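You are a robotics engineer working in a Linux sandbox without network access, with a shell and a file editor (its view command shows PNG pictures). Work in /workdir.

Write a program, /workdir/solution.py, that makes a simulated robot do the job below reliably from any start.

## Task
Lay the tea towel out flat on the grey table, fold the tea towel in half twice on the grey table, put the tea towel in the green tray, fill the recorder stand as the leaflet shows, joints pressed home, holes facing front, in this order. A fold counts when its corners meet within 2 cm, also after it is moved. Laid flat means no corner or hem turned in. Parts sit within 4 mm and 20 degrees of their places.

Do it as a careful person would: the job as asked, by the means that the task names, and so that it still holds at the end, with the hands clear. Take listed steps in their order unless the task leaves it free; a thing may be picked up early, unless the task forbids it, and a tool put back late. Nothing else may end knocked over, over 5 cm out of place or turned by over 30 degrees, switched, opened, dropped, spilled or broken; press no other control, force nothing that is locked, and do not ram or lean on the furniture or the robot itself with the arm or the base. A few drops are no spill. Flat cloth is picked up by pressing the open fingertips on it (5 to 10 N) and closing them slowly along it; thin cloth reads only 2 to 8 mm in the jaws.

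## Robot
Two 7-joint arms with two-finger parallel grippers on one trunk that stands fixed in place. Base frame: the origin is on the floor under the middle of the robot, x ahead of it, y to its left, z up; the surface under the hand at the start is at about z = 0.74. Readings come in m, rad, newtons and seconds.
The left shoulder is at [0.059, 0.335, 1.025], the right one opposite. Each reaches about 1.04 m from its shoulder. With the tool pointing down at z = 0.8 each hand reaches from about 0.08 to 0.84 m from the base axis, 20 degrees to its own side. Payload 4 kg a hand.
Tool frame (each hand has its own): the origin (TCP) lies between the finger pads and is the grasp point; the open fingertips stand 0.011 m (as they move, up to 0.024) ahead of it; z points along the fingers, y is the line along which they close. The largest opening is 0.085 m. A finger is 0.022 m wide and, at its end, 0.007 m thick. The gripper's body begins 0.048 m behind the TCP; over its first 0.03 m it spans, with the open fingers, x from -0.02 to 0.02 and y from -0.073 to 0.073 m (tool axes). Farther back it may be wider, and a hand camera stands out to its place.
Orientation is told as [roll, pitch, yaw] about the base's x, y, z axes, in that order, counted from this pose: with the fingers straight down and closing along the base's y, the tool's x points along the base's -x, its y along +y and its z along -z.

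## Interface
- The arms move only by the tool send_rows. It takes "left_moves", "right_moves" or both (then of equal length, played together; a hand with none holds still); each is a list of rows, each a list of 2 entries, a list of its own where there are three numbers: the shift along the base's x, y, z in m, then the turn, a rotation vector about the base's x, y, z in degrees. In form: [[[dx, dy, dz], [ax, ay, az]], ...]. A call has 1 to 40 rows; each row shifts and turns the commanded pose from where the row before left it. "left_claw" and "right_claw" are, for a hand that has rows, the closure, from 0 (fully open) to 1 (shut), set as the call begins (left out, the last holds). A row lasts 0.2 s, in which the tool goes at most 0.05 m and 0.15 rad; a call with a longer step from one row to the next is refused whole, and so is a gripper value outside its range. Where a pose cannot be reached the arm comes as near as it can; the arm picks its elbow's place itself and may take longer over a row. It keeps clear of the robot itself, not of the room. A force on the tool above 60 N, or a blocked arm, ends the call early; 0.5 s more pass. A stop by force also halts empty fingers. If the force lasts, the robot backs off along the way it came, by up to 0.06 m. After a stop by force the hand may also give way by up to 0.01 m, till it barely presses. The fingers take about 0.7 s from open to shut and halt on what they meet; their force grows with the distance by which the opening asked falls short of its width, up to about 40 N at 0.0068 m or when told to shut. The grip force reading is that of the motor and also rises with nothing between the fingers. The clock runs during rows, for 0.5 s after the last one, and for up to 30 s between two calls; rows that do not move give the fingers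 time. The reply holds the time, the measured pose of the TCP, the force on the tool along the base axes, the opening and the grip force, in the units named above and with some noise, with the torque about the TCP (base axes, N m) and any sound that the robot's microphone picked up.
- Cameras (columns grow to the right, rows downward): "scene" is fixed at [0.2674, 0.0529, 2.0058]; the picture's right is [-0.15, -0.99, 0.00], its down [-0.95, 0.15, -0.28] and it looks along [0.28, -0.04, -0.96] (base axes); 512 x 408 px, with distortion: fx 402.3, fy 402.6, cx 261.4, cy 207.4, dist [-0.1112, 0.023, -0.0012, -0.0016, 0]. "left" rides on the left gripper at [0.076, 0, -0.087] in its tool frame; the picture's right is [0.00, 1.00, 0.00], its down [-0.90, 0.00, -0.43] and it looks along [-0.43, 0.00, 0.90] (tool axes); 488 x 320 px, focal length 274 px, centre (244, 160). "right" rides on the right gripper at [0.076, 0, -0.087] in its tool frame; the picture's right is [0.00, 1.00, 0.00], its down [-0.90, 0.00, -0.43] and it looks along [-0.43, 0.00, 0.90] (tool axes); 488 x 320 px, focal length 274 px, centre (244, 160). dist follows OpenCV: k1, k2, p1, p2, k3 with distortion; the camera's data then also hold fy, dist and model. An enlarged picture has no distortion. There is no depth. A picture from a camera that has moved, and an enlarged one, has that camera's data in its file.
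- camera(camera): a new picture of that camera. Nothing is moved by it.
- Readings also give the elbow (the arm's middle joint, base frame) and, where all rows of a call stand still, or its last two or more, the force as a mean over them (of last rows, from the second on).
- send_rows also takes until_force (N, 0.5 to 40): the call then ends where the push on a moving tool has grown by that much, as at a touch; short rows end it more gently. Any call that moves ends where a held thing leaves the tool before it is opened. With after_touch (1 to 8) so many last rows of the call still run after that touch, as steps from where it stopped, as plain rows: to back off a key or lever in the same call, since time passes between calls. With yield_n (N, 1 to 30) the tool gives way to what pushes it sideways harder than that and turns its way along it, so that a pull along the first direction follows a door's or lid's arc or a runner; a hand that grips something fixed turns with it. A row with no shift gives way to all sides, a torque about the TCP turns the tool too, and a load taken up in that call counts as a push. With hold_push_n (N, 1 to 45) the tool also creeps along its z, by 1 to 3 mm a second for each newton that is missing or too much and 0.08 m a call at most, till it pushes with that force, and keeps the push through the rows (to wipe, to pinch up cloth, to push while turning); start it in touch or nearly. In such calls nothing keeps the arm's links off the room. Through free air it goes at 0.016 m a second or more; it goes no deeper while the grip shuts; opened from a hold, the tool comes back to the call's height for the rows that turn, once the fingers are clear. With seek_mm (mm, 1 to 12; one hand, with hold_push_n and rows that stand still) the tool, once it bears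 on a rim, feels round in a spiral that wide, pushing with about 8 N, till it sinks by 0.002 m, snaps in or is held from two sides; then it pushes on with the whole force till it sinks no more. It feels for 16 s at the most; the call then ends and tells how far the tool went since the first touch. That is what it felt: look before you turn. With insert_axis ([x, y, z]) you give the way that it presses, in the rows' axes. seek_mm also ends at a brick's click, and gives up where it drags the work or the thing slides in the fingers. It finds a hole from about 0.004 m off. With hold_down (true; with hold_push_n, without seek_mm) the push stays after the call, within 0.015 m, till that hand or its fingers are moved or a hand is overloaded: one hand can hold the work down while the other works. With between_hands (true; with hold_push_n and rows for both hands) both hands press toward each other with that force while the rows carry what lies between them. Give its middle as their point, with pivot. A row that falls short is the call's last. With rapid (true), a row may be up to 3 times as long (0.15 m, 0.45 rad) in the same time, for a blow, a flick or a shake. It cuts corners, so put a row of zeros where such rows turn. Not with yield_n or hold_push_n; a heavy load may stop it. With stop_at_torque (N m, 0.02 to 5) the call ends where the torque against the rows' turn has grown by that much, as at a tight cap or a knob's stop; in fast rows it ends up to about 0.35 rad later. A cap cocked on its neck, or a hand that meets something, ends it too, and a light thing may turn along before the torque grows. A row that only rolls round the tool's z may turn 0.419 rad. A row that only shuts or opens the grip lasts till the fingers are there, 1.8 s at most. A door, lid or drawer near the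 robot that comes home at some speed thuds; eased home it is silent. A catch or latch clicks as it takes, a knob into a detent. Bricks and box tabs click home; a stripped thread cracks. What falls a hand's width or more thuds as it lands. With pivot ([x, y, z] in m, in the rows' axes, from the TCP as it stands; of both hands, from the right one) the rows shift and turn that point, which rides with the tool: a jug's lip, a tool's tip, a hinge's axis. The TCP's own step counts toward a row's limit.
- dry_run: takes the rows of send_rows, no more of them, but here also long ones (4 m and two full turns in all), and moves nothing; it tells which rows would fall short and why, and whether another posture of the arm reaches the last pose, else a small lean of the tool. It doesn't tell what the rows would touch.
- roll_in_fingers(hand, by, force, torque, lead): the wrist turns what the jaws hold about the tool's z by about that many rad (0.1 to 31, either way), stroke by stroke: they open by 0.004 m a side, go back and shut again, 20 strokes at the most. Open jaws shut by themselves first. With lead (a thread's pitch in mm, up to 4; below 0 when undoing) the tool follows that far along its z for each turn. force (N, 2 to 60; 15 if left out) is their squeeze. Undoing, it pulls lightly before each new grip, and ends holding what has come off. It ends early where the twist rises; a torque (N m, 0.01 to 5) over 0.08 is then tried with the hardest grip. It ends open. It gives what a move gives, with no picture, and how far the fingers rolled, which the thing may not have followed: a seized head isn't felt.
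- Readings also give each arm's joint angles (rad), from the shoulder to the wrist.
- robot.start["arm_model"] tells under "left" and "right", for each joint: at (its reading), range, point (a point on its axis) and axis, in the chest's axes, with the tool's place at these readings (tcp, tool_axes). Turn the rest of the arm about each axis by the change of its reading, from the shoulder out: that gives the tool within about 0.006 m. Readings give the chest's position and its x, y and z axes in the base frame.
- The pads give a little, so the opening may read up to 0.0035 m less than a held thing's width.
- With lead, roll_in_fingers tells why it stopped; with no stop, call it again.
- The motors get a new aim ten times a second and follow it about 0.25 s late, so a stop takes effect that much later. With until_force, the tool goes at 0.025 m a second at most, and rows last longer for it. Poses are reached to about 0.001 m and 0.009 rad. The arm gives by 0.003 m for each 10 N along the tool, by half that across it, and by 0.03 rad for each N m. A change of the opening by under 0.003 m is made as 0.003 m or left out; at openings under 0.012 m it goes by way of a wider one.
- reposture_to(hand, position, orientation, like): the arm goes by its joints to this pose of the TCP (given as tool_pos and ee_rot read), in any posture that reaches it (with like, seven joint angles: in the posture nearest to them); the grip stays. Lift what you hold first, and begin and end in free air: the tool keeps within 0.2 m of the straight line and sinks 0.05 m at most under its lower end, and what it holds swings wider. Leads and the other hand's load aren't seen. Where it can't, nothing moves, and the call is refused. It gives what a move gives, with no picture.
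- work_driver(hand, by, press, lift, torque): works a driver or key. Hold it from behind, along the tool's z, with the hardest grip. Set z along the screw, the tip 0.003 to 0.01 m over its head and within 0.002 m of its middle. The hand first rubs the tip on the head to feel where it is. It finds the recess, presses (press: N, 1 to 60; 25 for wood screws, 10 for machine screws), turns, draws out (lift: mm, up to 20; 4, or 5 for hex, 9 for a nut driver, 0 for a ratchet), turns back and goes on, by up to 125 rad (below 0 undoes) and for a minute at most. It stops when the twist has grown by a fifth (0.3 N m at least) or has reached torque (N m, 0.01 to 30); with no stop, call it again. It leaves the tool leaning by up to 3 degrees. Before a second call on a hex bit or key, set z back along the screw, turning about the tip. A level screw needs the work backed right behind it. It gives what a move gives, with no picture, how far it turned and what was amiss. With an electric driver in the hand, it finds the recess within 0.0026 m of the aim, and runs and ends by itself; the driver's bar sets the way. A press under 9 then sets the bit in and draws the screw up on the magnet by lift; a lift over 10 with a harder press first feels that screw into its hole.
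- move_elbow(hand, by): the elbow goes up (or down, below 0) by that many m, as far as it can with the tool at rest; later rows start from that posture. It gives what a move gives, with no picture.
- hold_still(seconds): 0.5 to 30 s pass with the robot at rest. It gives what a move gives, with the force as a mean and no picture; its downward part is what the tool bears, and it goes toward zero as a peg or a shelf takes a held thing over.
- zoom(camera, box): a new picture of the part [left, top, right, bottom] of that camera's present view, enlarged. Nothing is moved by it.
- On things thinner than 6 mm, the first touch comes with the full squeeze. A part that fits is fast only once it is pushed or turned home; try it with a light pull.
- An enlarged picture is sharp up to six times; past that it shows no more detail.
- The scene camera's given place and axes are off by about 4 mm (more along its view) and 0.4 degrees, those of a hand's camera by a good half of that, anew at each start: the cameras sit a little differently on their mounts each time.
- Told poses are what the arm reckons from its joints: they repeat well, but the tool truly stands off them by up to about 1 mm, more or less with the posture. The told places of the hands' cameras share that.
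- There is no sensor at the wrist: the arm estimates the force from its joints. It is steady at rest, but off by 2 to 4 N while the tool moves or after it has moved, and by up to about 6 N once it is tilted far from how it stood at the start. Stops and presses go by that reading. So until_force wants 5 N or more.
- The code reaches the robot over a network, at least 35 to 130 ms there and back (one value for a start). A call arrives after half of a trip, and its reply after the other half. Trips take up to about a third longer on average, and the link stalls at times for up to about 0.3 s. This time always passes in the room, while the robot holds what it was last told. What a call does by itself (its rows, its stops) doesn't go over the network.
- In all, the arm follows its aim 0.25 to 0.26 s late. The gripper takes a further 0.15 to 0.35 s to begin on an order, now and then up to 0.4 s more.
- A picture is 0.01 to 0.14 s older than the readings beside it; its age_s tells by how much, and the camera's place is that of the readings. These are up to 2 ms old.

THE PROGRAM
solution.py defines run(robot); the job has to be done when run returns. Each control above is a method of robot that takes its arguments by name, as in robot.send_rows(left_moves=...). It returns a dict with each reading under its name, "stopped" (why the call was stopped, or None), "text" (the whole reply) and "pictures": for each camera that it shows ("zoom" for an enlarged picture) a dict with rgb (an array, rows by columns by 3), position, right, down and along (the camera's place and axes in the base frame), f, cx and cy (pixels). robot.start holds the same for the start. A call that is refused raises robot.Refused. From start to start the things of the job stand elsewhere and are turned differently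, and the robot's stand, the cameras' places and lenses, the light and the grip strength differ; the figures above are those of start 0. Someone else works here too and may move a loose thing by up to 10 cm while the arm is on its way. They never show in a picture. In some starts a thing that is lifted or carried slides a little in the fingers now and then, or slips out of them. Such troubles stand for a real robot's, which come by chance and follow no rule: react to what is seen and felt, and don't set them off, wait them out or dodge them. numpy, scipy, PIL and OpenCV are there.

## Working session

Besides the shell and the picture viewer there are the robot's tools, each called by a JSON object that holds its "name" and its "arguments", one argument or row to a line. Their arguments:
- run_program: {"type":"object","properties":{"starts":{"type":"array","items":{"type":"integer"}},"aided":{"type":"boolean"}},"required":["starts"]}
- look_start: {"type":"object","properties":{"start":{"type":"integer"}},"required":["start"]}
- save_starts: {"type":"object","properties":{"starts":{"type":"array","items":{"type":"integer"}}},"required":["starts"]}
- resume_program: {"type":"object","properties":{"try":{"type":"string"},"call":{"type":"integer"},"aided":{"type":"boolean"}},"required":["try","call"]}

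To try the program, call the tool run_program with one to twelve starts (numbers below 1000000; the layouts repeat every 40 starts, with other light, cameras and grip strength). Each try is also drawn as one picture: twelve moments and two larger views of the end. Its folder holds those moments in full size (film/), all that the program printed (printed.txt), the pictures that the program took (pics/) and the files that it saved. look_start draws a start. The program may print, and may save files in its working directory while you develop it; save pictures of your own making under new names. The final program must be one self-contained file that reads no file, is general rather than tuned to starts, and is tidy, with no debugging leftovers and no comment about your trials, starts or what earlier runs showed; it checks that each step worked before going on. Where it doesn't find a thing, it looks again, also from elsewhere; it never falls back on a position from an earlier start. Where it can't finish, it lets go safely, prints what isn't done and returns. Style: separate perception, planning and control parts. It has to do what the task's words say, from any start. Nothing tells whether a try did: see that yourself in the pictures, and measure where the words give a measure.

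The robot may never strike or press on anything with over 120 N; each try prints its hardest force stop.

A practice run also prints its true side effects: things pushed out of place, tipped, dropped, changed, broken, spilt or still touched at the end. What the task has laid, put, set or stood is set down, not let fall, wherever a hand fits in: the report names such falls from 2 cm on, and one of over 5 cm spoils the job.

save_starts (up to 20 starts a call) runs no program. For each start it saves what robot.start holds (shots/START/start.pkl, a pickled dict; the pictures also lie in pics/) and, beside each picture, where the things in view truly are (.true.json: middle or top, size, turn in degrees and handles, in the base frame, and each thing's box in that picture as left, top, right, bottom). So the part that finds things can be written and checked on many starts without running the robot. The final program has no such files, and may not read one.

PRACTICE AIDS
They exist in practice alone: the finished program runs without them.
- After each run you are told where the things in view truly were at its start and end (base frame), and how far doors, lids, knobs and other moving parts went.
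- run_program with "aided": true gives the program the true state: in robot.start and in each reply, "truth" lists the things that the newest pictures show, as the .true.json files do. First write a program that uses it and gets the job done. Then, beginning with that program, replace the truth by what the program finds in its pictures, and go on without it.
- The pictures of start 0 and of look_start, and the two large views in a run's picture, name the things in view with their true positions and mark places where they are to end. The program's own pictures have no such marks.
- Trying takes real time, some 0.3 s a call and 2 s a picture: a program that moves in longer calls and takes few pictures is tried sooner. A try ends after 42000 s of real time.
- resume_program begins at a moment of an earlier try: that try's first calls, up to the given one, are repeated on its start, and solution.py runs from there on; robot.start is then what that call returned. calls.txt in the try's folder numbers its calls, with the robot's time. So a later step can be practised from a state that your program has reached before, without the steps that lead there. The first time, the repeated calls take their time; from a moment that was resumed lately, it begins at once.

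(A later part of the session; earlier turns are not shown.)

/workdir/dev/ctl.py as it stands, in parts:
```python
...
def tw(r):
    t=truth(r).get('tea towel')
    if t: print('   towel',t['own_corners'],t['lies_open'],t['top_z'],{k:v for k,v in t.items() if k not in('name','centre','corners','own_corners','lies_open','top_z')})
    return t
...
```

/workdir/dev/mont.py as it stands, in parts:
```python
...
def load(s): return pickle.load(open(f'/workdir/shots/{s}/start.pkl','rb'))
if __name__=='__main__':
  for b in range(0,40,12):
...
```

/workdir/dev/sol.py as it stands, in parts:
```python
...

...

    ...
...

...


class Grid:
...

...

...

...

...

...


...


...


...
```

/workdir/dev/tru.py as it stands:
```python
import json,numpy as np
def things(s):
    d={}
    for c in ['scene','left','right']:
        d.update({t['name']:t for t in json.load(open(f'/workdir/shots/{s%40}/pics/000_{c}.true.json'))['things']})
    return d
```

View /workdir/view/a.png

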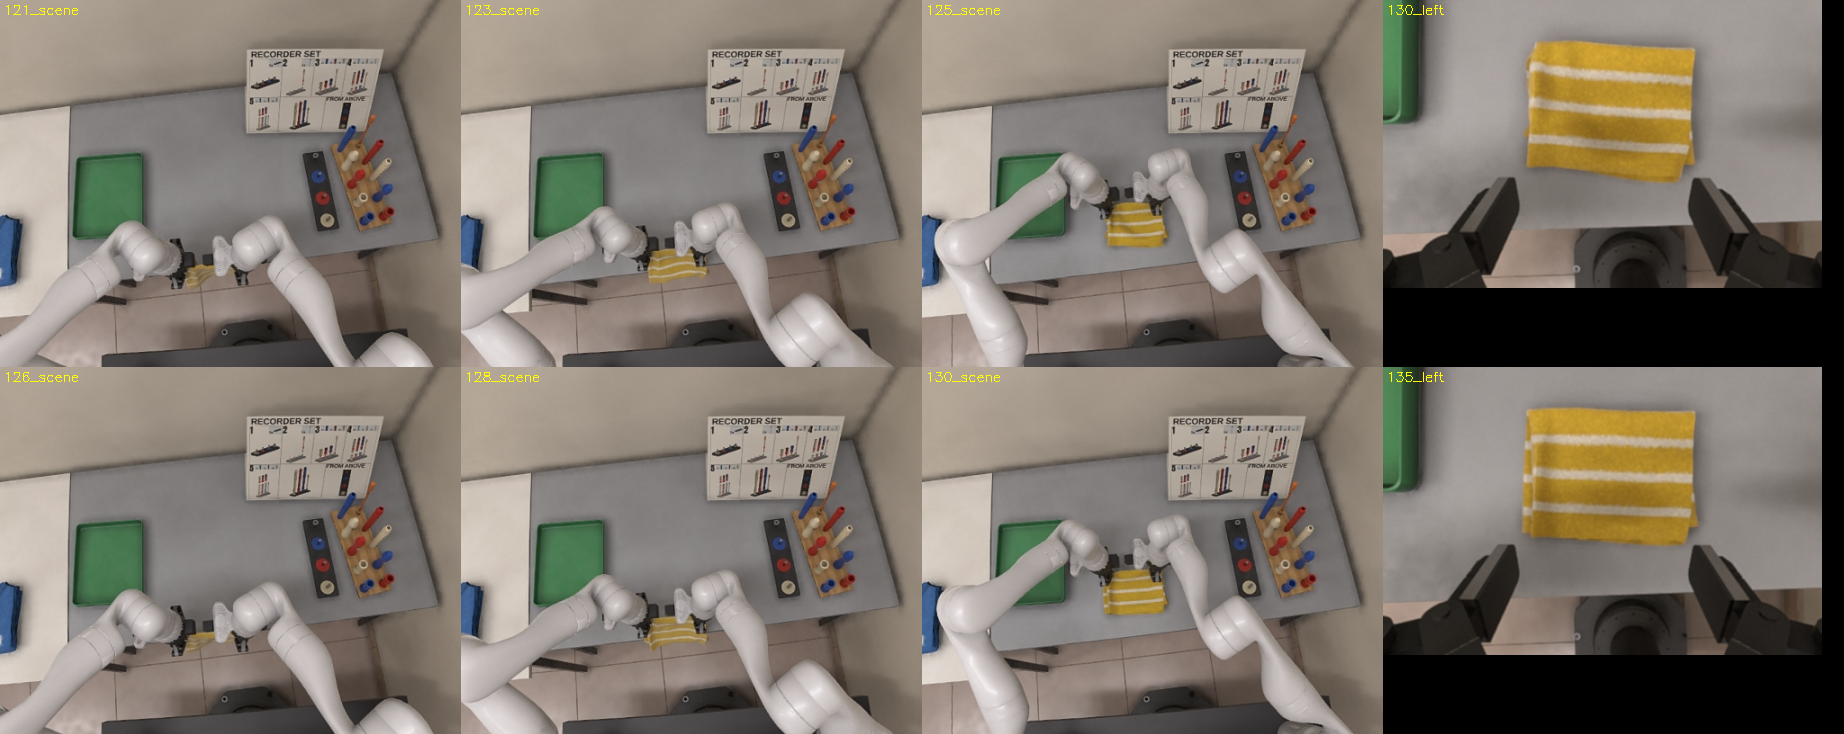

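```bash
cd /workdir
mkdir -p src && cat > src/00_head.py <<'E'
"""Folds the tea towel into the tray, then fills the recorder stand.

The file has three parts: perception (pictures to poses), planning (poses to
hand poses, no robot calls) and control (the moves, each with its check).
Lengths are in metres, angles in degrees, places in the base frame.
"""
import itertools
from dataclasses import dataclass, field, replace

import cv2
import numpy as np
from scipy import ndimage, optimize
from scipy.spatial.transform import Rotation
import os, sys, pickle, time  # DBG
LOG = open('log.txt', 'a') if os.path.basename(os.path.dirname(os.getcwd())) == 'runs' else sys.stdout  # DBG
def log(*a): print(*[np.round(x, 4).tolist() if isinstance(x, (np.ndarray, float)) else x for x in a], file=LOG, flush=True)  # DBG
KEEP = []  # DBG

HANDS = ('left', 'right')
SIDE = {'left': 1, 'right': -1}
UP = np.array([0.0, 0.0, 1.0])
TABLE_Z = 0.74
TABLE_SIZE = np.array([0.62, 1.18])
TRAY_SIZE = np.array([0.28, 0.225])
TRAY_RIM_Z = TABLE_Z + 0.03


class Trouble(Exception):
    """A step did not work."""


def heading(degrees):
    return np.array([np.cos(np.radians(degrees)), np.sin(np.radians(degrees))])


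def bearing(vector):
    return float(np.degrees(np.arctan2(vector[1], vector[0])))


def wrap(degrees, half=180.0):
    return (degrees + half) % (2 * half) - half


def length(vector):
    return float(np.linalg.norm(vector))


def unit(vector):
    vector = np.asarray(vector, float)
    return vector / (np.linalg.norm(vector, axis=-1, keepdims=True) + 1e-12)


def at_height(points, z):
    points = np.asarray(points, float)[..., :2]
    return np.concatenate([points, np.broadcast_to(z, points.shape[:-1])[..., None]], -1)


def turned(axis, degrees):
    return Rotation.from_rotvec(np.asarray(axis, float) * degrees, degrees=True).as_matrix()


@dataclass
class Frame:
    """A place and a direction on the table."""
    origin: np.ndarray
    angle: float

    @property
    def axes(self):
        return np.array([heading(self.angle), heading(self.angle + 90)])

    def world(self, local):
        return self.origin + np.asarray(local, float) @ self.axes

    def local(self, points):
        return (np.asarray(points, float)[..., :2] - self.origin) @ self.axes.T

    def corners(self, size):
        return self.world(np.array([[1, 1], [-1, 1], [-1, -1], [1, -1]]) * np.asarray(size) / 2)


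E
cat > src/10_picture.py <<'E'
# ============================================================================
# Perception
# ============================================================================

PICTURE_SIZE = np.array([488, 320])
FOCAL = 274.0


class Picture:
    """A hand camera's picture, with the camera's place corrected by its mount error."""

    def __init__(self, data, mount=np.zeros(6), grey=None):
        self.data = data
        self.rgb = np.asarray(data['rgb'])
        told = np.array([data['right'], data['down'], data['along']], float)
        self.position = np.array(data['position'], float) + mount[:3] @ told
        self.axes = Rotation.from_rotvec(mount[3:]).as_matrix() @ told
        self.f = float(data['f'])
        self.centre = np.array([data['cx'], data['cy']], float) - 0.5
        self.tones = tones(self.rgb, grey) if grey is not None else None

    def pixels(self, points):
        seen = (np.asarray(points, float) - self.position) @ self.axes.T
        return self.centre + self.f * seen[..., :2] / np.maximum(seen[..., 2:], 1e-3)

    def rays(self, pixels):
        return unit(at_height((np.asarray(pixels, float) - self.centre) / self.f, 1.0) @ self.axes)

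    def on_plane(self, pixels, z):
        rays = self.rays(pixels)
        return self.position + rays * ((z - self.position[2]) / rays[..., 2:])

    def shows(self, pixels):
        """Which pixels lie in the picture and clear of the open fingers."""
        inside = ((pixels >= 1) & (pixels <= np.array(self.rgb.shape[1::-1]) - 2)).all(-1)
        side, down = np.moveaxis((pixels - self.centre) / self.f, -1, 0)
        return inside & ~((np.abs(side) > 0.32) & (down > 0.11))

    def sample(self, image, points):
        """The image's values at a two-dimensional array of points, and which of them are seen."""
        pixels = self.pixels(points).astype(np.float32)
        values = cv2.remap(image.astype(np.float32), pixels[..., 0], pixels[..., 1], cv2.INTER_LINEAR,
                           borderMode=cv2.BORDER_REPLICATE)
        return values, self.shows(pixels)


class Grid:
    """A raster on the table; rows run along the frame's x, columns along its y."""

    def __init__(self, frame, size, step):
        self.frame, self.step = frame, step
        self.shape = np.round(np.asarray(size) / step).astype(int)
        self.points = self.world(np.stack(np.indices(self.shape), -1))

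    def world(self, cells):
        return self.frame.world((np.asarray(cells) - (self.shape - 1) / 2) * self.step)

    def cells(self, points):
        return self.frame.local(points) / self.step + (self.shape - 1) / 2

    def read(self, image, points):
        cells = np.moveaxis(self.cells(points), -1, 0)
        return ndimage.map_coordinates(np.asarray(image, np.float32), cells, order=1)

    def disc(self, diameter):
        size = int(diameter / self.step) // 2 * 2 + 1
        return cv2.getStructuringElement(cv2.MORPH_ELLIPSE, (size, size))


def log_colour(rgb):
    return np.log(cv2.GaussianBlur(rgb.astype(np.float32), (0, 0), 0.6) + 6)


def table_grey(pictures):
    """The commonest dull colour in views of the table: this camera's rendering of its grey."""
    colours = np.concatenate([log_colour(p.rgb)[:200:3, ::3].reshape(-1, 3) for p in pictures])
    colours = colours[(np.ptp(colours, axis=1) < 0.4) & (colours[:, 1] > 3.8)]
    stretch = lambda c: np.stack([(c[:, 0] - c[:, 1]) * 4, (c[:, 2] - c[:, 1]) * 4, c[:, 1]], 1)
    everything = stretch(colours)
    counts = [(np.abs(everything - seed).max(1) < 0.12).sum() for seed in everything[::100]]
    return np.median(colours[np.abs(everything - everything[::100][np.argmax(counts)]).max(1) < 0.12], 0)


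def tones(rgb, grey):
    """Redness, blueness and brightness as logarithms, all zero on the grey table."""
    red, green, blue = np.moveaxis(log_colour(rgb) - grey, -1, 0)
    return np.stack([red - green, blue - green, green], -1).astype(np.float32)


def mount_error(pictures):
    """The shift and turn of a hand camera that make its views of the same details agree."""
    sift, found = cv2.SIFT_create(1500, contrastThreshold=0.02), []
    for picture in pictures:
        large = cv2.resize(cv2.cvtColor(picture.rgb, cv2.COLOR_RGB2GRAY), None, fx=2, fy=2,
                           interpolation=cv2.INTER_CUBIC)
        marks, looks = sift.detectAndCompute(large, None)
        pixels = (np.array([mark.pt for mark in marks]).reshape(-1, 2) - 0.75) / 2
        clear = picture.shows(pixels)
        found.append((pixels[clear], looks[clear]) if clear.sum() > 1 else None)
    pairs = []
    for i, j in itertools.combinations(range(len(pictures)), 2):
        if found[i] and found[j] and length(pictures[i].position - pictures[j].position) > 0.03:
            matches = [(a.queryIdx, a.trainIdx) for a, b in cv2.BFMatcher().knnMatch(found[i][1], found[j][1], 2)
                       if a.distance < 0.75 * b.distance]
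            first, second = np.array(matches, int).reshape(-1, 2).T
            pairs.append((i, j, found[i][0][first], found[j][0][second]))
    spread = np.repeat([0.003, np.radians(0.25)], 3)

    def misses(scaled):
        views = [Picture(p.data, scaled * spread) for p in pictures]
        out = []
        for i, j, first, second in pairs:
            a, b = views[i].rays(first), views[j].rays(second)
            base = unit(views[j].position - views[i].position)
            reach = np.hypot(np.linalg.norm(np.cross(a, base), axis=1), np.linalg.norm(np.cross(b, base), axis=1))
            out.append(np.cross(a, b) @ base / reach * FOCAL)
        return np.concatenate(out + [scaled * 0.3])

    scaled = np.zeros(6)
    for tolerance in (2.0, 0.7, 0.3):
        scaled = optimize.least_squares(misses, scaled, loss='cauchy', f_scale=tolerance).x
    log('mount', scaled * spread * np.repeat([1000, 57.3], 3), (np.abs(misses(scaled)) < .5).sum(), (np.abs(misses(0 * scaled)) < .5).sum(), len(misses(scaled)))  # DBG
    return scaled * spread


E
cat > dev/build.py <<'E'
import glob,sys
t=''.join(open(f).read() for f in sorted(glob.glob('/workdir/src/*.py')))
open('/workdir/dev/sol.py','w').write(t)
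if 'final' in sys.argv: t=''.join(l for l in t.splitlines(True) if not l.rstrip().endswith('# DBG'))
if 'final' in sys.argv or 'dev' in sys.argv:
    if 'dev' in sys.argv and len(sys.argv)>2: t+=open(sys.argv[2]).read()
    open('/workdir/solution.py','w').write(t.rstrip()+'\n')
E
python dev/build.py; cat > dev/t1.py <<'E'
import sys; sys.path.insert(0,'/workdir/dev')
from sol import *
for s in (13,20,25,36,39,11):
    S,T=pickle.load(open(f'/workdir/runs/023_start{s}/views.pkl','rb'))
    R=[Picture(p) for p in S if p['hand']=='right' and p['f']<300]
    t=time.time(); m=mount_error(R); g=table_grey(R[:2]); 
    st=T['recorder stand']; F=Frame(np.array(st['centre'][:2]),st['yaw']+90)
    for mm in (m*0,m):
        V=[Picture(p,mm,g) for p in S if p['tag']=='stand' and p['f']>300]+[Picture(p,mm,g) for p in S if p['hand']=='right' and p['f']<300]
        G=Grid(F,(0.3,0.08),0.0005); out=[]
        for v in V:
            tn,ok=v.sample(v.tones,at_height(G.points,0.758))
            m1=(tn[...,0]>0.7)&ok; 
            if m1.sum()>2500:
                (cy,cx),r=cv2.minEnclosingCircle(np.argwhere(m1)[:,::-1].astype('f4')); out.append([*F.local(G.world([cx,cy]))*1000,r*.5])
        out=np.array(out); print(s,'red disc',np.round(np.median(out,0),1),'sd',np.round(out.std(0),1),len(out))
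print(S[5]['position'],S[4]['position'],S[5]['along'],S[4]['along'],S[5]['f'],S[5]['cx'],S[5]['cy'],S[5]['rgb'].shape)
E
python dev/t1.py
```

```text
mount [-0.8692, 1.9187, 1.7639, -0.2388, -0.2053, -0.0091] 756 724 2030
13 red disc [-29.2   2.2  21.3] sd [0.4 0.3 0.2] 9
13 red disc [-29.3   1.   21.2] sd [0.7 0.6 0.3] 8
mount [1.3179, -0.6353, 2.3865, -0.0382, 0.1648, 0.0214] 778 733 1774
20 red disc [-30.5   1.   21.3] sd [0.7 0.4 0.4] 9
20 red disc [-30.    0.4  21.3] sd [0.8 0.5 0.4] 9
mount [-1.8474, 0.1579, -0.5288, -0.0517, -0.1825, 0.0121] 798 789 1870
25 red disc [-30.6  -0.3  21.4] sd [0.5 0.7 0.2] 7
25 red disc [-30.2   0.   21.4] sd [0.5 0.9 0.2] 7
mount [3.9194, 0.632, -6.3113, 0.3055, 0.0292, 0.1094] 682 482 1859
36 red disc [-27.5   4.3  21. ] sd [1.3 0.6 0.5] 6
36 red disc [-29.2  -0.4  21.3] sd [0.3 0.2 0.4] 6
mount [-1.4792, 2.2439, -2.9254, 0.1523, -0.1687, -0.0881] 955 879 1828
39 red disc [-28.    0.3  21.3] sd [1.5 1.1 0.5] 7
39 red disc [-30.1   2.2  21.4] sd [0.6 0.4 0.5] 7
mount [4.1061, 3.4664, -0.3138, -0.1626, 0.6179, 0.0289] 953 745 2354
11 red disc [-32.3  -2.1  21.2] sd [1.1 0.6 0.2] 5
11 red disc [-34.6  -0.9  21.1] sd [1.  0.1 0.2] 5
[0.5772 0.1    1.1898] [0.5772 0.1    1.1898] [-0.0024  0.0039 -1.    ] [-0.0024  0.0039 -1.    ] 548.7 244.0 200.0 (320, 488, 3)
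```

```bash
cd /workdir
cat > dev/t2.py <<'E'
import sys; sys.path.insert(0,'/workdir/dev')
from sol import *
np.set_printoptions(precision=2,suppress=True,linewidth=200)
for s in (13,20,25,36,39,11):
    S,T=pickle.load(open(f'/workdir/runs/023_start{s}/views.pkl','rb'))
    g={h:table_grey([Picture(p) for p in S if p['hand']==h and p['tag']=='survey']) for h in HANDS}
    V=[Picture(p,np.zeros(6),g[p['hand']]) for p in S]
    st=T['recorder stand']; F=Frame(np.array(st['centre'][:2]),st['yaw']+90); tb=T['grey table']; B=Frame(np.array(tb['top'][:2]),tb['yaw']+90)
    bd=T['drying board']; D=Frame(np.array(bd['centre'][:2]),bd['yaw']+90)
    def at(p,z,vs=V):
        o=[]
        for v in vs:
            t,ok=v.sample(v.tones,at_height(np.array([[p]]),z))
            if ok[0,0]: o.append(t[0,0])
        return np.median(o,0) if o else None
    y=V[5].tones.reshape(-1,3); y=y[(y[:,1]<-.6)&(y[:,0]>0)]
    c=lambda n:at(T[n]['centre'][:2],T[n]['foot_top_z'][1]-.012)
    print(s,np.exp(g['left']).round(),np.exp(g['right']).round(),'yel',np.percentile(y,[5,50,95],axis=0).T.ravel(),'green',at(T['green tray']['centre'][:2],.744),'wood',at(D.world([0.03,0]),.75),'dark',at(F.world([0.005,0.02]),.758))
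    print('   floor',at(B.world([-.33,-.2]),.74),'white',at(B.world([-.1,.62]),.74),'red',c('red middle joint'),'blue',c('blue middle joint'),'cream',c('cream middle joint'),'rod',c('cleaning rod'),'discs',at(F.world([-.1,.012]),.758),at(F.world([-.03,.012]),.758),at(F.world([.045,.012]),.758))
    if s==36:
        v=[v for v in V if v.data['tag']=='stand'][0]; G=Grid(F,(0.3,0.1),0.0005); im=[v.sample(v.rgb,at_height(G.points,0.758))[0].transpose(1,0,2) for v in V if v.data['tag']=='stand'][:2]
        v=V[5]; cv2.imwrite('/workdir/view/a.png',np.vstack(im)[:,:,::-1]*1.3)
E
python dev/t2.py
```

```text
13 [130. 134. 134.] [131. 124. 117.] yel [ 0.17  0.2   0.24 -1.14 -0.99 -0.65 -0.86 -0.1   0.07] green [-0.43 -0.32 -0.01] wood [ 0.27 -0.4  -0.42] dark [-0.    0.   -0.71]
   floor [ 0.06 -0.04 -0.45] white [ 0.01 -0.04  0.48] red [ 1.19 -0.15 -1.09] blue [-0.43  0.59 -0.54] cream [ 0.06 -0.17  0.32] rod [ 0.08 -0.09  0.18] discs [ 0.06 -0.18  0.17] [ 1.01 -0.1  -0.95] [-0.32  0.55 -0.87]
20 [130. 128. 126.] [153. 144. 141.] yel [ 0.17  0.21  0.24 -1.14 -1.01 -0.65 -0.71 -0.12  0.03] green [-0.41 -0.3   0.02] wood [ 0.27 -0.4  -0.55] dark [-0.    0.01 -0.92]
   floor [ 0.02 -0.01 -0.79] white [ 0.01 -0.05  0.48] red [ 1.16 -0.16 -1.11] blue [-0.41  0.6  -0.68] cream [ 0.06 -0.17  0.27] rod [ 0.22 -0.17 -0.29] discs [ 0.06 -0.17  0.12] [ 0.99 -0.08 -0.97] [-0.34  0.56 -0.69]
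25 [141. 135. 127.] [126. 126. 122.] yel [ 0.17  0.21  0.26 -1.19 -1.   -0.64 -0.89 -0.09  0.08] green [-0.4 -0.3  0. ] wood [ 0.26 -0.39 -0.43] dark [-0.01 -0.   -0.92]
   floor [ 0.06 -0.13 -1.89] white [ 0.01 -0.04  0.48] red [ 1.13 -0.14 -0.99] blue [-0.41  0.6  -0.62] cream [ 0.07 -0.17  0.29] rod [ 0.49 -0.49 -0.4 ] discs [ 0.06 -0.16  0.26] [ 1.   -0.08 -0.91] [-0.34  0.56 -0.58]
36 [127. 130. 126.] [134. 138. 136.] yel [ 0.18  0.21  0.24 -1.13 -1.01 -0.66 -0.68 -0.09  0.06] green [-0.43 -0.31  0.03] wood [ 0.27 -0.36 -0.51] dark [-0.    0.01 -0.8 ]
   floor [ 0.05 -0.06 -0.85] white [ 0.02 -0.04  0.51] red [ 1.14 -0.15 -1.2 ] blue [-0.4   0.6  -0.73] cream [ 0.08 -0.2   0.12] rod [ 0.04 -0.09  0.01] discs [ 0.04 -0.1   0.08] [ 0.95 -0.08 -0.99] [-0.32  0.53 -0.77]
39 [150. 142. 134.] [158. 149. 137.] yel [ 0.17  0.2   0.25 -1.16 -1.01 -0.65 -0.76 -0.12  0.02] green [-0.45 -0.35 -0.05] wood [ 0.24 -0.41 -0.17] dark [ 0.   -0.   -0.58]
   floor [ 0.02 -0.04 -0.94] white [-0.   -0.03  0.5 ] red [ 1.16 -0.17 -1.12] blue [-0.41  0.6  -0.68] cream [ 0.07 -0.18  0.19] rod [ 0.07 -0.07  0.05] discs [ 0.06 -0.16  0.27] [ 1.01 -0.1  -0.89] [-0.3   0.53 -0.59]
11 [146. 147. 146.] [130. 132. 128.] yel [ 0.18  0.21  0.24 -1.1  -0.95 -0.65 -0.77 -0.16  0.01] green [-0.45 -0.32  0.03] wood [ 0.27 -0.41 -0.51] dark [ 0.  -0.  -0.9]
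   floor [ 0.07 -0.05 -0.83] white [ 0.02 -0.04  0.52] red [ 1.14 -0.13 -1.05] blue [-0.41  0.61 -0.62] cream [ 0.08 -0.2   0.12] rod [ 0.42 -0.39 -0.4 ] discs [ 0.06 -0.16  0.29] [ 1.01 -0.09 -0.9 ] [-0.31  0.53 -0.61][ WARN:0@2.669] global loadsave.cpp:1063 imwrite_ Unsupported depth image for selected encoder is fallbacked to CV_8U.
```

View /workdir/view/a.png

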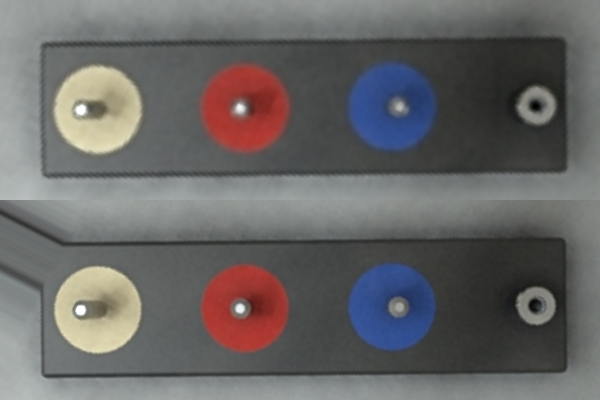

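```bash
cd /workdir
cat > src/20_scene.py <<'E'
def ramp(values, low, high):
    return np.clip((values - low) / (high - low), 0, 1)


def likeness(name, tone):
    """How much each pixel, from 0 to 1, has the named colour."""
    r, b, light = np.moveaxis(tone, -1, 0)
    tint = np.hypot(r, b)
    return {
        'yellow': lambda: ramp(-b - r, 0.15, 0.45) * ramp(r, -0.05, 0.05),
        'green': lambda: ramp(-r, 0.08, 0.3) * ramp(-b, 0.0, 0.1),
        'red': lambda: ramp(r, 0.2, 0.6) * ramp(r + 1.6 * b, -0.1, 0.2),
        'blue': lambda: ramp(b, 0.1, 0.38),
        'orange': lambda: ramp(r, 0.3, 0.45) * ramp(-b, 0.3, 0.45),
        'cream': lambda: ramp(-b, 0.04, 0.12) * ramp(-b - 1.6 * r, -0.04, 0.03) * ramp(r, 0.22, 0.15)
        * ramp(r, -0.05, 0.0) * ramp(b, -0.5, -0.4) * ramp(light - 1.5 * b, -0.25, 0.0),
        'wood': lambda: ramp(r, 0.1, 0.2) * ramp(r, 0.42, 0.35) * ramp(-b, 0.15, 0.25) * ramp(-b - r, 0.35, 0.25),
        'black': lambda: ramp(light, -0.3, -0.55) * ramp(tint, 0.2, 0.1),
        'table': lambda: ramp(np.abs(light + 0.07), 0.4, 0.25) * ramp(tint, 0.1, 0.05),
        'bright': lambda: ramp(light - 1.5 * b, 0.1, 0.25) * ramp(tint, 0.3, 0.2),
    }[name]()


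def mosaic(pictures, grid, name, z, unseen=0.0, merge=np.mean):
    """A colour's map in the level plane at z, merged over the pictures that show each place."""
    layers = [p.sample(likeness(name, p.tones), at_height(grid.points, z)) for p in pictures]
    stack = np.ma.array([values for values, _ in layers], mask=[~seen for _, seen in layers])
    return np.ma.filled(merge(stack, axis=0), unseen).astype(np.float32)


def scores(grid, maps, pattern, reach, angle):
    """How well a pattern, turned by angle, fits the maps at each cell.

    pattern(x, y) gives one array of weights for each map.
    """
    patch = Grid(Frame(np.zeros(2), grid.frame.angle), [2 * reach // grid.step // 2 * 2 * grid.step + grid.step] * 2,
                 grid.step)
    weights = pattern(*np.moveaxis(Frame(np.zeros(2), angle).local(patch.points), -1, 0))
    return sum(cv2.filter2D(m, -1, w.astype(np.float32), borderType=cv2.BORDER_CONSTANT)
               for m, w in zip(maps, weights))


def best_fit(grid, maps, pattern, reach, angles):
    """The frame in which a pattern fits the maps best, and its score."""
    best = (-np.inf, None)
    for angle in angles:
        score = scores(grid, maps, pattern, reach, angle)
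        cell = np.unravel_index(np.argmax(score), score.shape)
        if score[cell] > best[0]:
            best = (float(score[cell]), Frame(grid.world(cell), float(angle)))
    return best[1], best[0]


def polished(frame, score, shift, turn):
    """The nearby frame with the highest score."""
    moved = lambda v: Frame(frame.origin + v[:2] * shift, frame.angle + v[2] * turn)
    found = optimize.minimize(lambda v: -score(moved(v)), np.zeros(3), method='Nelder-Mead',
                              options=dict(initial_simplex=np.vstack([np.zeros(3), np.eye(3)]), xatol=0.01, fatol=1e-4))
    return moved(found.x), -found.fun


def share(zone):
    return zone / max(zone.sum(), 1)


def box_distance(x, y, size):
    return np.maximum(np.abs(x) - size[0] / 2, np.abs(y) - size[1] / 2)


def rim_points(size, grow, count=24):
    corners = Frame(np.zeros(2), 0).corners(np.asarray(size) + 2 * grow)
    along = np.linspace(0.1, 0.9, count)[:, None]
    return np.concatenate([a + along * (b - a) for a, b in zip(corners, np.roll(corners, -1, 0))])


def find_table(pictures):
    """The grey table's frame, from its front edge and its seam with the white table."""
    best = (0, None)
    for angle in np.arange(-12, 12.1, 0.5):
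        grid = Grid(Frame(np.array([0.5, 0.0]), angle), (0.7, 1.7), 0.004)
        grey, known = mosaic(pictures, grid, 'table', TABLE_Z), mosaic(pictures, grid, 'table', TABLE_Z, 1.0)
        front = (grey[3:] * (1 - known[:-3])).mean(1)
        front[grid.points[3:, grid.shape[1] // 2, 0] > 0.6] = 0
        row = int(round(ndimage.center_of_mass(np.maximum(front - 0.8 * front.max(), 0))[0] + 1.5))
        left = (grey[row:, :-3] * (1 - known[row:, 3:])).mean(0)
        left[:grid.shape[1] * 2 // 3] = 0
        if front.max() + left.max() > best[0]:
            corner = grid.world([row, np.argmax(left) + 1.5])
            best = (front.max() + left.max(), Frame(Frame(corner, angle).world(TABLE_SIZE * [0.5, -0.5]), angle))
    return best[1] if best[0] > 0.6 else None


def table_grid(table, step):
    return Grid(table, TABLE_SIZE + 0.2, step)


def find_tray(pictures, table):
    """The tray's frame, x along its long side and away from the robot."""
    grid = table_grid(table, 0.004)
    green = mosaic(pictures, grid, 'green', TRAY_RIM_Z, merge=np.min)
    band = lambda d: [share((d < 0) & (d > -0.02)) - share((d > 0) & (d < 0.02))]
    frame, score = best_fit(grid, [green], lambda x, y: band(box_distance(x, y, TRAY_SIZE)), 0.21, range(-90, 90, 3))
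    if score < 0.45:
        return None
    grid = Grid(frame, TRAY_SIZE + 0.06, 0.001)
    green = ndimage.gaussian_filter(mosaic(pictures, grid, 'green', TRAY_RIM_Z, merge=np.min), 2)
    inner, outer = rim_points(TRAY_SIZE, -0.003), rim_points(TRAY_SIZE, 0.003)
    return polished(frame, lambda f: (grid.read(green, f.world(inner)) - grid.read(green, f.world(outer))).mean(),
                    0.003, 1)[0]


LEAFLET_SIZE = np.array([0.2, 0.42])
LEAFLET_HEIGHT = 0.27


def find_leaflet(pictures, table):
    """The frame of the leaflet's footprint, from the bright card's lower edge and left end."""
    grid = Grid(table, TABLE_SIZE - 0.02, 0.004)
    bright = mosaic(pictures, grid, 'bright', TABLE_Z)
    grey = mosaic(pictures, grid, 'table', TABLE_Z, merge=np.max) * (1 - bright)

    def pattern(x, y):
        card = (y < 0) & (y > -0.3) & (x > 0) & (x < 0.02)
        end = (y < 0) & (y > -0.03) & (x > 0) & (x < 0.03)
        before = (y < 0) & (y > -0.3) & (x < 0) & (x > -0.02)
        beside = (y > 0) & (y < 0.03) & (x > 0) & (x < 0.03)
        return [share(card) - share(before) + share(end) - share(beside), share(before) + share(beside)]

    corner, score = best_fit(grid, [bright, grey], pattern, 0.31, table.angle + np.arange(-16, 17, 2))
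    log('leaflet score', score)  # DBG
    return Frame(corner.world(LEAFLET_SIZE * [0.5, -0.5]), corner.angle) if score > 1.8 else None


STAND_SIZE = np.array([0.27, 0.07])
STAND_TOP_Z = TABLE_Z + 0.014
DISC_RADIUS = 0.022
SEAT_X = {'cream': -0.105, 'red': -0.03, 'blue': 0.045, 'orange': 0.115}
COLOURS = ('blue', 'red', 'cream')


def find_stand(pictures, table):
    """The stand's rough frame, x from the cream disc to the rod's socket."""
    grid = table_grid(table, 0.003)
    maps = [mosaic(pictures, grid, name, STAND_TOP_Z) for name in (*COLOURS, 'black')]

    def pattern(x, y):
        apart = [np.hypot(x - SEAT_X[colour], y) for colour in COLOURS]
        edge = box_distance(x, y, STAND_SIZE)
        plate = share((edge < 0) & (np.min(apart, 0) > DISC_RADIUS)) - share((edge > 0) & (edge < 0.015))
        return [share((d < DISC_RADIUS) & (d > 0.012)) / 3 for d in apart] + [plate]

    frame, score = best_fit(grid, maps, pattern, 0.16, range(-180, 180, 3))
    log('stand score', score)  # DBG
    return frame if score > 0.8 else None


E
cat > src/30_towel.py <<'E'
TOWEL_SIZE = np.array([0.40, 0.30])
STRIPE_FROM_HEM = 0.03
STRIPE_WIDTH = 0.009
CLOTH_Z = TABLE_Z + 0.002


@dataclass
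class Corner:
    """A corner of the towel. `hand` is the one that holds it when the towel hangs by its short hem."""
    tip: np.ndarray
    inward: float
    hand: str
    sharp: float
    free: float

    @property
    def long_hem(self):
        return self.inward - 45 * SIDE[self.hand]


class Towel:
    """The towel as pictures from above show it."""

    def __init__(self, pictures, centre, z=CLOTH_Z, step=0.001):
        self.grid = Grid(Frame(np.asarray(centre, float), 0), (0.64, 0.64), step)
        self.yellow = mosaic(pictures, self.grid, 'yellow', z)
        cloth = cv2.morphologyEx((self.yellow > 0.5).astype(np.uint8), cv2.MORPH_OPEN, self.grid.disc(0.003))
        joined = cv2.morphologyEx(cloth, cv2.MORPH_CLOSE, self.grid.disc(0.03))
        labels, count = ndimage.label(joined)
        sizes = ndimage.sum(joined, labels, range(count + 1))
        self.mask = ndimage.binary_fill_holes((labels == np.argmax(sizes)) & (joined > 0))
        self.area = self.mask.sum() * step ** 2
        if self.area > 0.005:
            self.yellow *= cv2.dilate(self.mask.astype(np.uint8), self.grid.disc(0.007))
            line = max(cv2.findContours(self.mask.astype(np.uint8), cv2.RETR_EXTERNAL, cv2.CHAIN_APPROX_NONE)[0], key=len)
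            self.outline = self.grid.world(line[:, 0, ::-1])
            self.centre = self.grid.world(ndimage.center_of_mass(self.mask))

    def corner_match(self, tip, long_hem, hand, reach):
        """How like a flat corner with its first stripe the cloth looks, up to `reach` from the tip; 1 at best."""
        steps = np.arange(-0.011, reach, 0.002)
        along, across = np.meshgrid(steps, steps, indexing='ij')
        inside = (along > 0) & (across > 0)
        off_stripe = np.abs(across - STRIPE_FROM_HEM) - STRIPE_WIDTH / 2
        points = tip + along[..., None] * heading(long_hem) + across[..., None] * heading(long_hem + 90 * SIDE[hand])
        yellow = self.grid.read(self.yellow, points)
        near_tip = along + across < 0.024
        faults = [1 - yellow[inside & (off_stripe > 0.001)].mean(), 1 - yellow[inside & near_tip].mean(),
                  yellow[inside & (off_stripe < -0.001)].mean(), yellow[across < 0].mean(), yellow[along < 0].mean()]
        return 1 - float(np.dot(faults, [1, 0.5, 0.5, 1, 1]))

    def corners(self):
        """The towel's own corners that lie on its outline, the best first."""
        line, span = self.outline, int(0.016 / self.grid.step)
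        back, ahead = unit(np.roll(line, span, 0) - line), unit(np.roll(line, -span, 0) - line)
        pointed = ndimage.gaussian_filter1d((back * ahead).sum(1), 2, mode='wrap')
        peaks = (pointed == ndimage.maximum_filter1d(pointed, span, mode='wrap')) & (pointed > -0.72)
        found = []
        for i in np.flatnonzero(peaks):
            inward = bearing(back[i] + ahead[i])
            if self.grid.read(self.mask, line[i:i + 1] + 0.008 * heading(inward))[0] < 0.5:
                continue
            options = []
            for hand in HANDS:
                match = lambda f, reach=0.04: self.corner_match(f.origin, f.angle - 45 * SIDE[hand], hand, reach)
                frame, sharp = max((polished(Frame(line[i], inward + turn), match, 0.003, 6) for turn in (-12, 12)),
                                   key=lambda result: result[1])
                options.append(Corner(frame.origin, frame.angle, hand, sharp, match(frame, 0.062)))
            found.append(max(options, key=lambda corner: corner.sharp))
        found.sort(key=lambda corner: -corner.sharp)
        return [c for i, c in enumerate(found)
                if c.sharp > 0.45 and all(length(c.tip - other.tip) > 0.02 for other in found[:i])]


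E
python dev/build.py; cat > dev/t3.py <<'E'
import sys; sys.path.insert(0,'/workdir/dev')
from sol import *
import sol; sol.log=lambda *a: print('   ',*a,end='')
from tru import things
def draw(tw,pic,cs,T=None):
    im=pic.sample(pic.rgb,at_height(tw.grid.points,CLOTH_Z))[0].clip(0,255).astype('u1')[::-1,::-1].copy()
    px=lambda p:tuple(int(v) for v in (tw.grid.shape-1-tw.grid.cells(p))[::-1])
    for c in cs:
        col=(255,0,0) if c.hand=='left' else (0,0,255)
        cv2.line(im,px(c.tip),px(c.tip+.04*heading(c.long_hem)),col,1); cv2.circle(im,px(c.tip),3,col,-1); cv2.putText(im,f'{c.sharp:.2f}/{c.free:.2f}',px(c.tip+[.005,.03]),0,.45,col,1)
    for c in (T or []): cv2.circle(im,px(np.array(c[:2])),2,(0,255,0),-1)
    return im
if __name__=='__main__':
  ims=[]
  for s in (13,20,25,36,39,11):
    S,T=pickle.load(open(f'/workdir/runs/023_start{s}/views.pkl','rb'))
    g={h:table_grey([Picture(p) for p in S if p['hand']==h and p['tag']=='survey']) for h in HANDS}
    V=[Picture(p,np.zeros(6),g[p['hand']]) for p in S]; t=time.time()
    tb=find_table(V[:4]); tr=find_tray(V[:4],tb); lf=find_leaflet(V[:4],tb); st=find_stand(V[:4],tb); print(round(time.time()-t,1))
    for f,n in ((tb,'grey table'),(tr,'green tray'),(lf,'leaflet'),(st,'recorder stand')):
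        x=T[n]; print('   ',n,f and (np.round((f.origin-x.get('centre',x.get('top'))[:2])*1000).tolist(),round(wrap(f.angle-x['yaw']-90),1)),end='')
    print()
    tw=Towel([V[4]],T['tea towel']['centre'][:2]); ims.append(draw(tw,V[4],tw.corners(),T['tea towel']['own_corners'])[140:500,170:470])
  cv2.imwrite('/workdir/view/a.png',np.hstack(ims)[:,:,::-1])
E
python dev/t3.py
```

```text
    leaflet score 3.5190768241882324    stand score 1.37170159816741946.4
    grey table ([-6.0, 13.0], np.float64(-0.5))    green tray ([5.0, -1.0], np.float64(0.0))    leaflet ([5.0, 4.0], 0.5)    recorder stand ([0.0, 1.0], -1.0)
    leaflet score 3.082704782485962    stand score 1.4398641586303715.9
    grey table ([-12.0, 7.0], np.float64(0.0))    green tray ([-1.0, -3.0], np.float64(0.0))    leaflet ([5.0, 13.0], 0.0)    recorder stand ([-1.0, 0.0], 1.0)
    leaflet score 3.1398391723632812    stand score 1.4783585071563725.9
    grey table ([-11.0, 13.0], np.float64(0.0))    green tray ([3.0, 2.0], np.float64(-0.6))    leaflet ([3.0, 5.0], 0.0)    recorder stand ([0.0, 1.0], 1.0)
    leaflet score 3.1262974739074707    stand score 1.30515837669372566.0
    grey table ([-6.0, 9.0], np.float64(0.5))    green tray ([-1.0, -1.0], np.float64(-0.0))    leaflet ([4.0, 9.0], 1.5)    recorder stand ([4.0, 3.0], 0.0)
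    leaflet score 2.8368077278137207    stand score 1.39500832557678226.3
    grey table ([-12.0, 9.0], np.float64(0.5))    green tray ([1.0, -4.0], np.float64(-0.3))    leaflet ([-359.0, -103.0], -9.5)    recorder stand ([3.0, 1.0], 2.0)
    leaflet score 2.641838550567627    stand score 1.27525031566619876.0
    grey table ([-13.0, 17.0], np.float64(0.0))    green tray ([-1.0, 2.0], np.float64(0.6))    leaflet ([3.0, 8.0], 0.0)    recorder stand ([-1.0, -1.0], 0.0)
```

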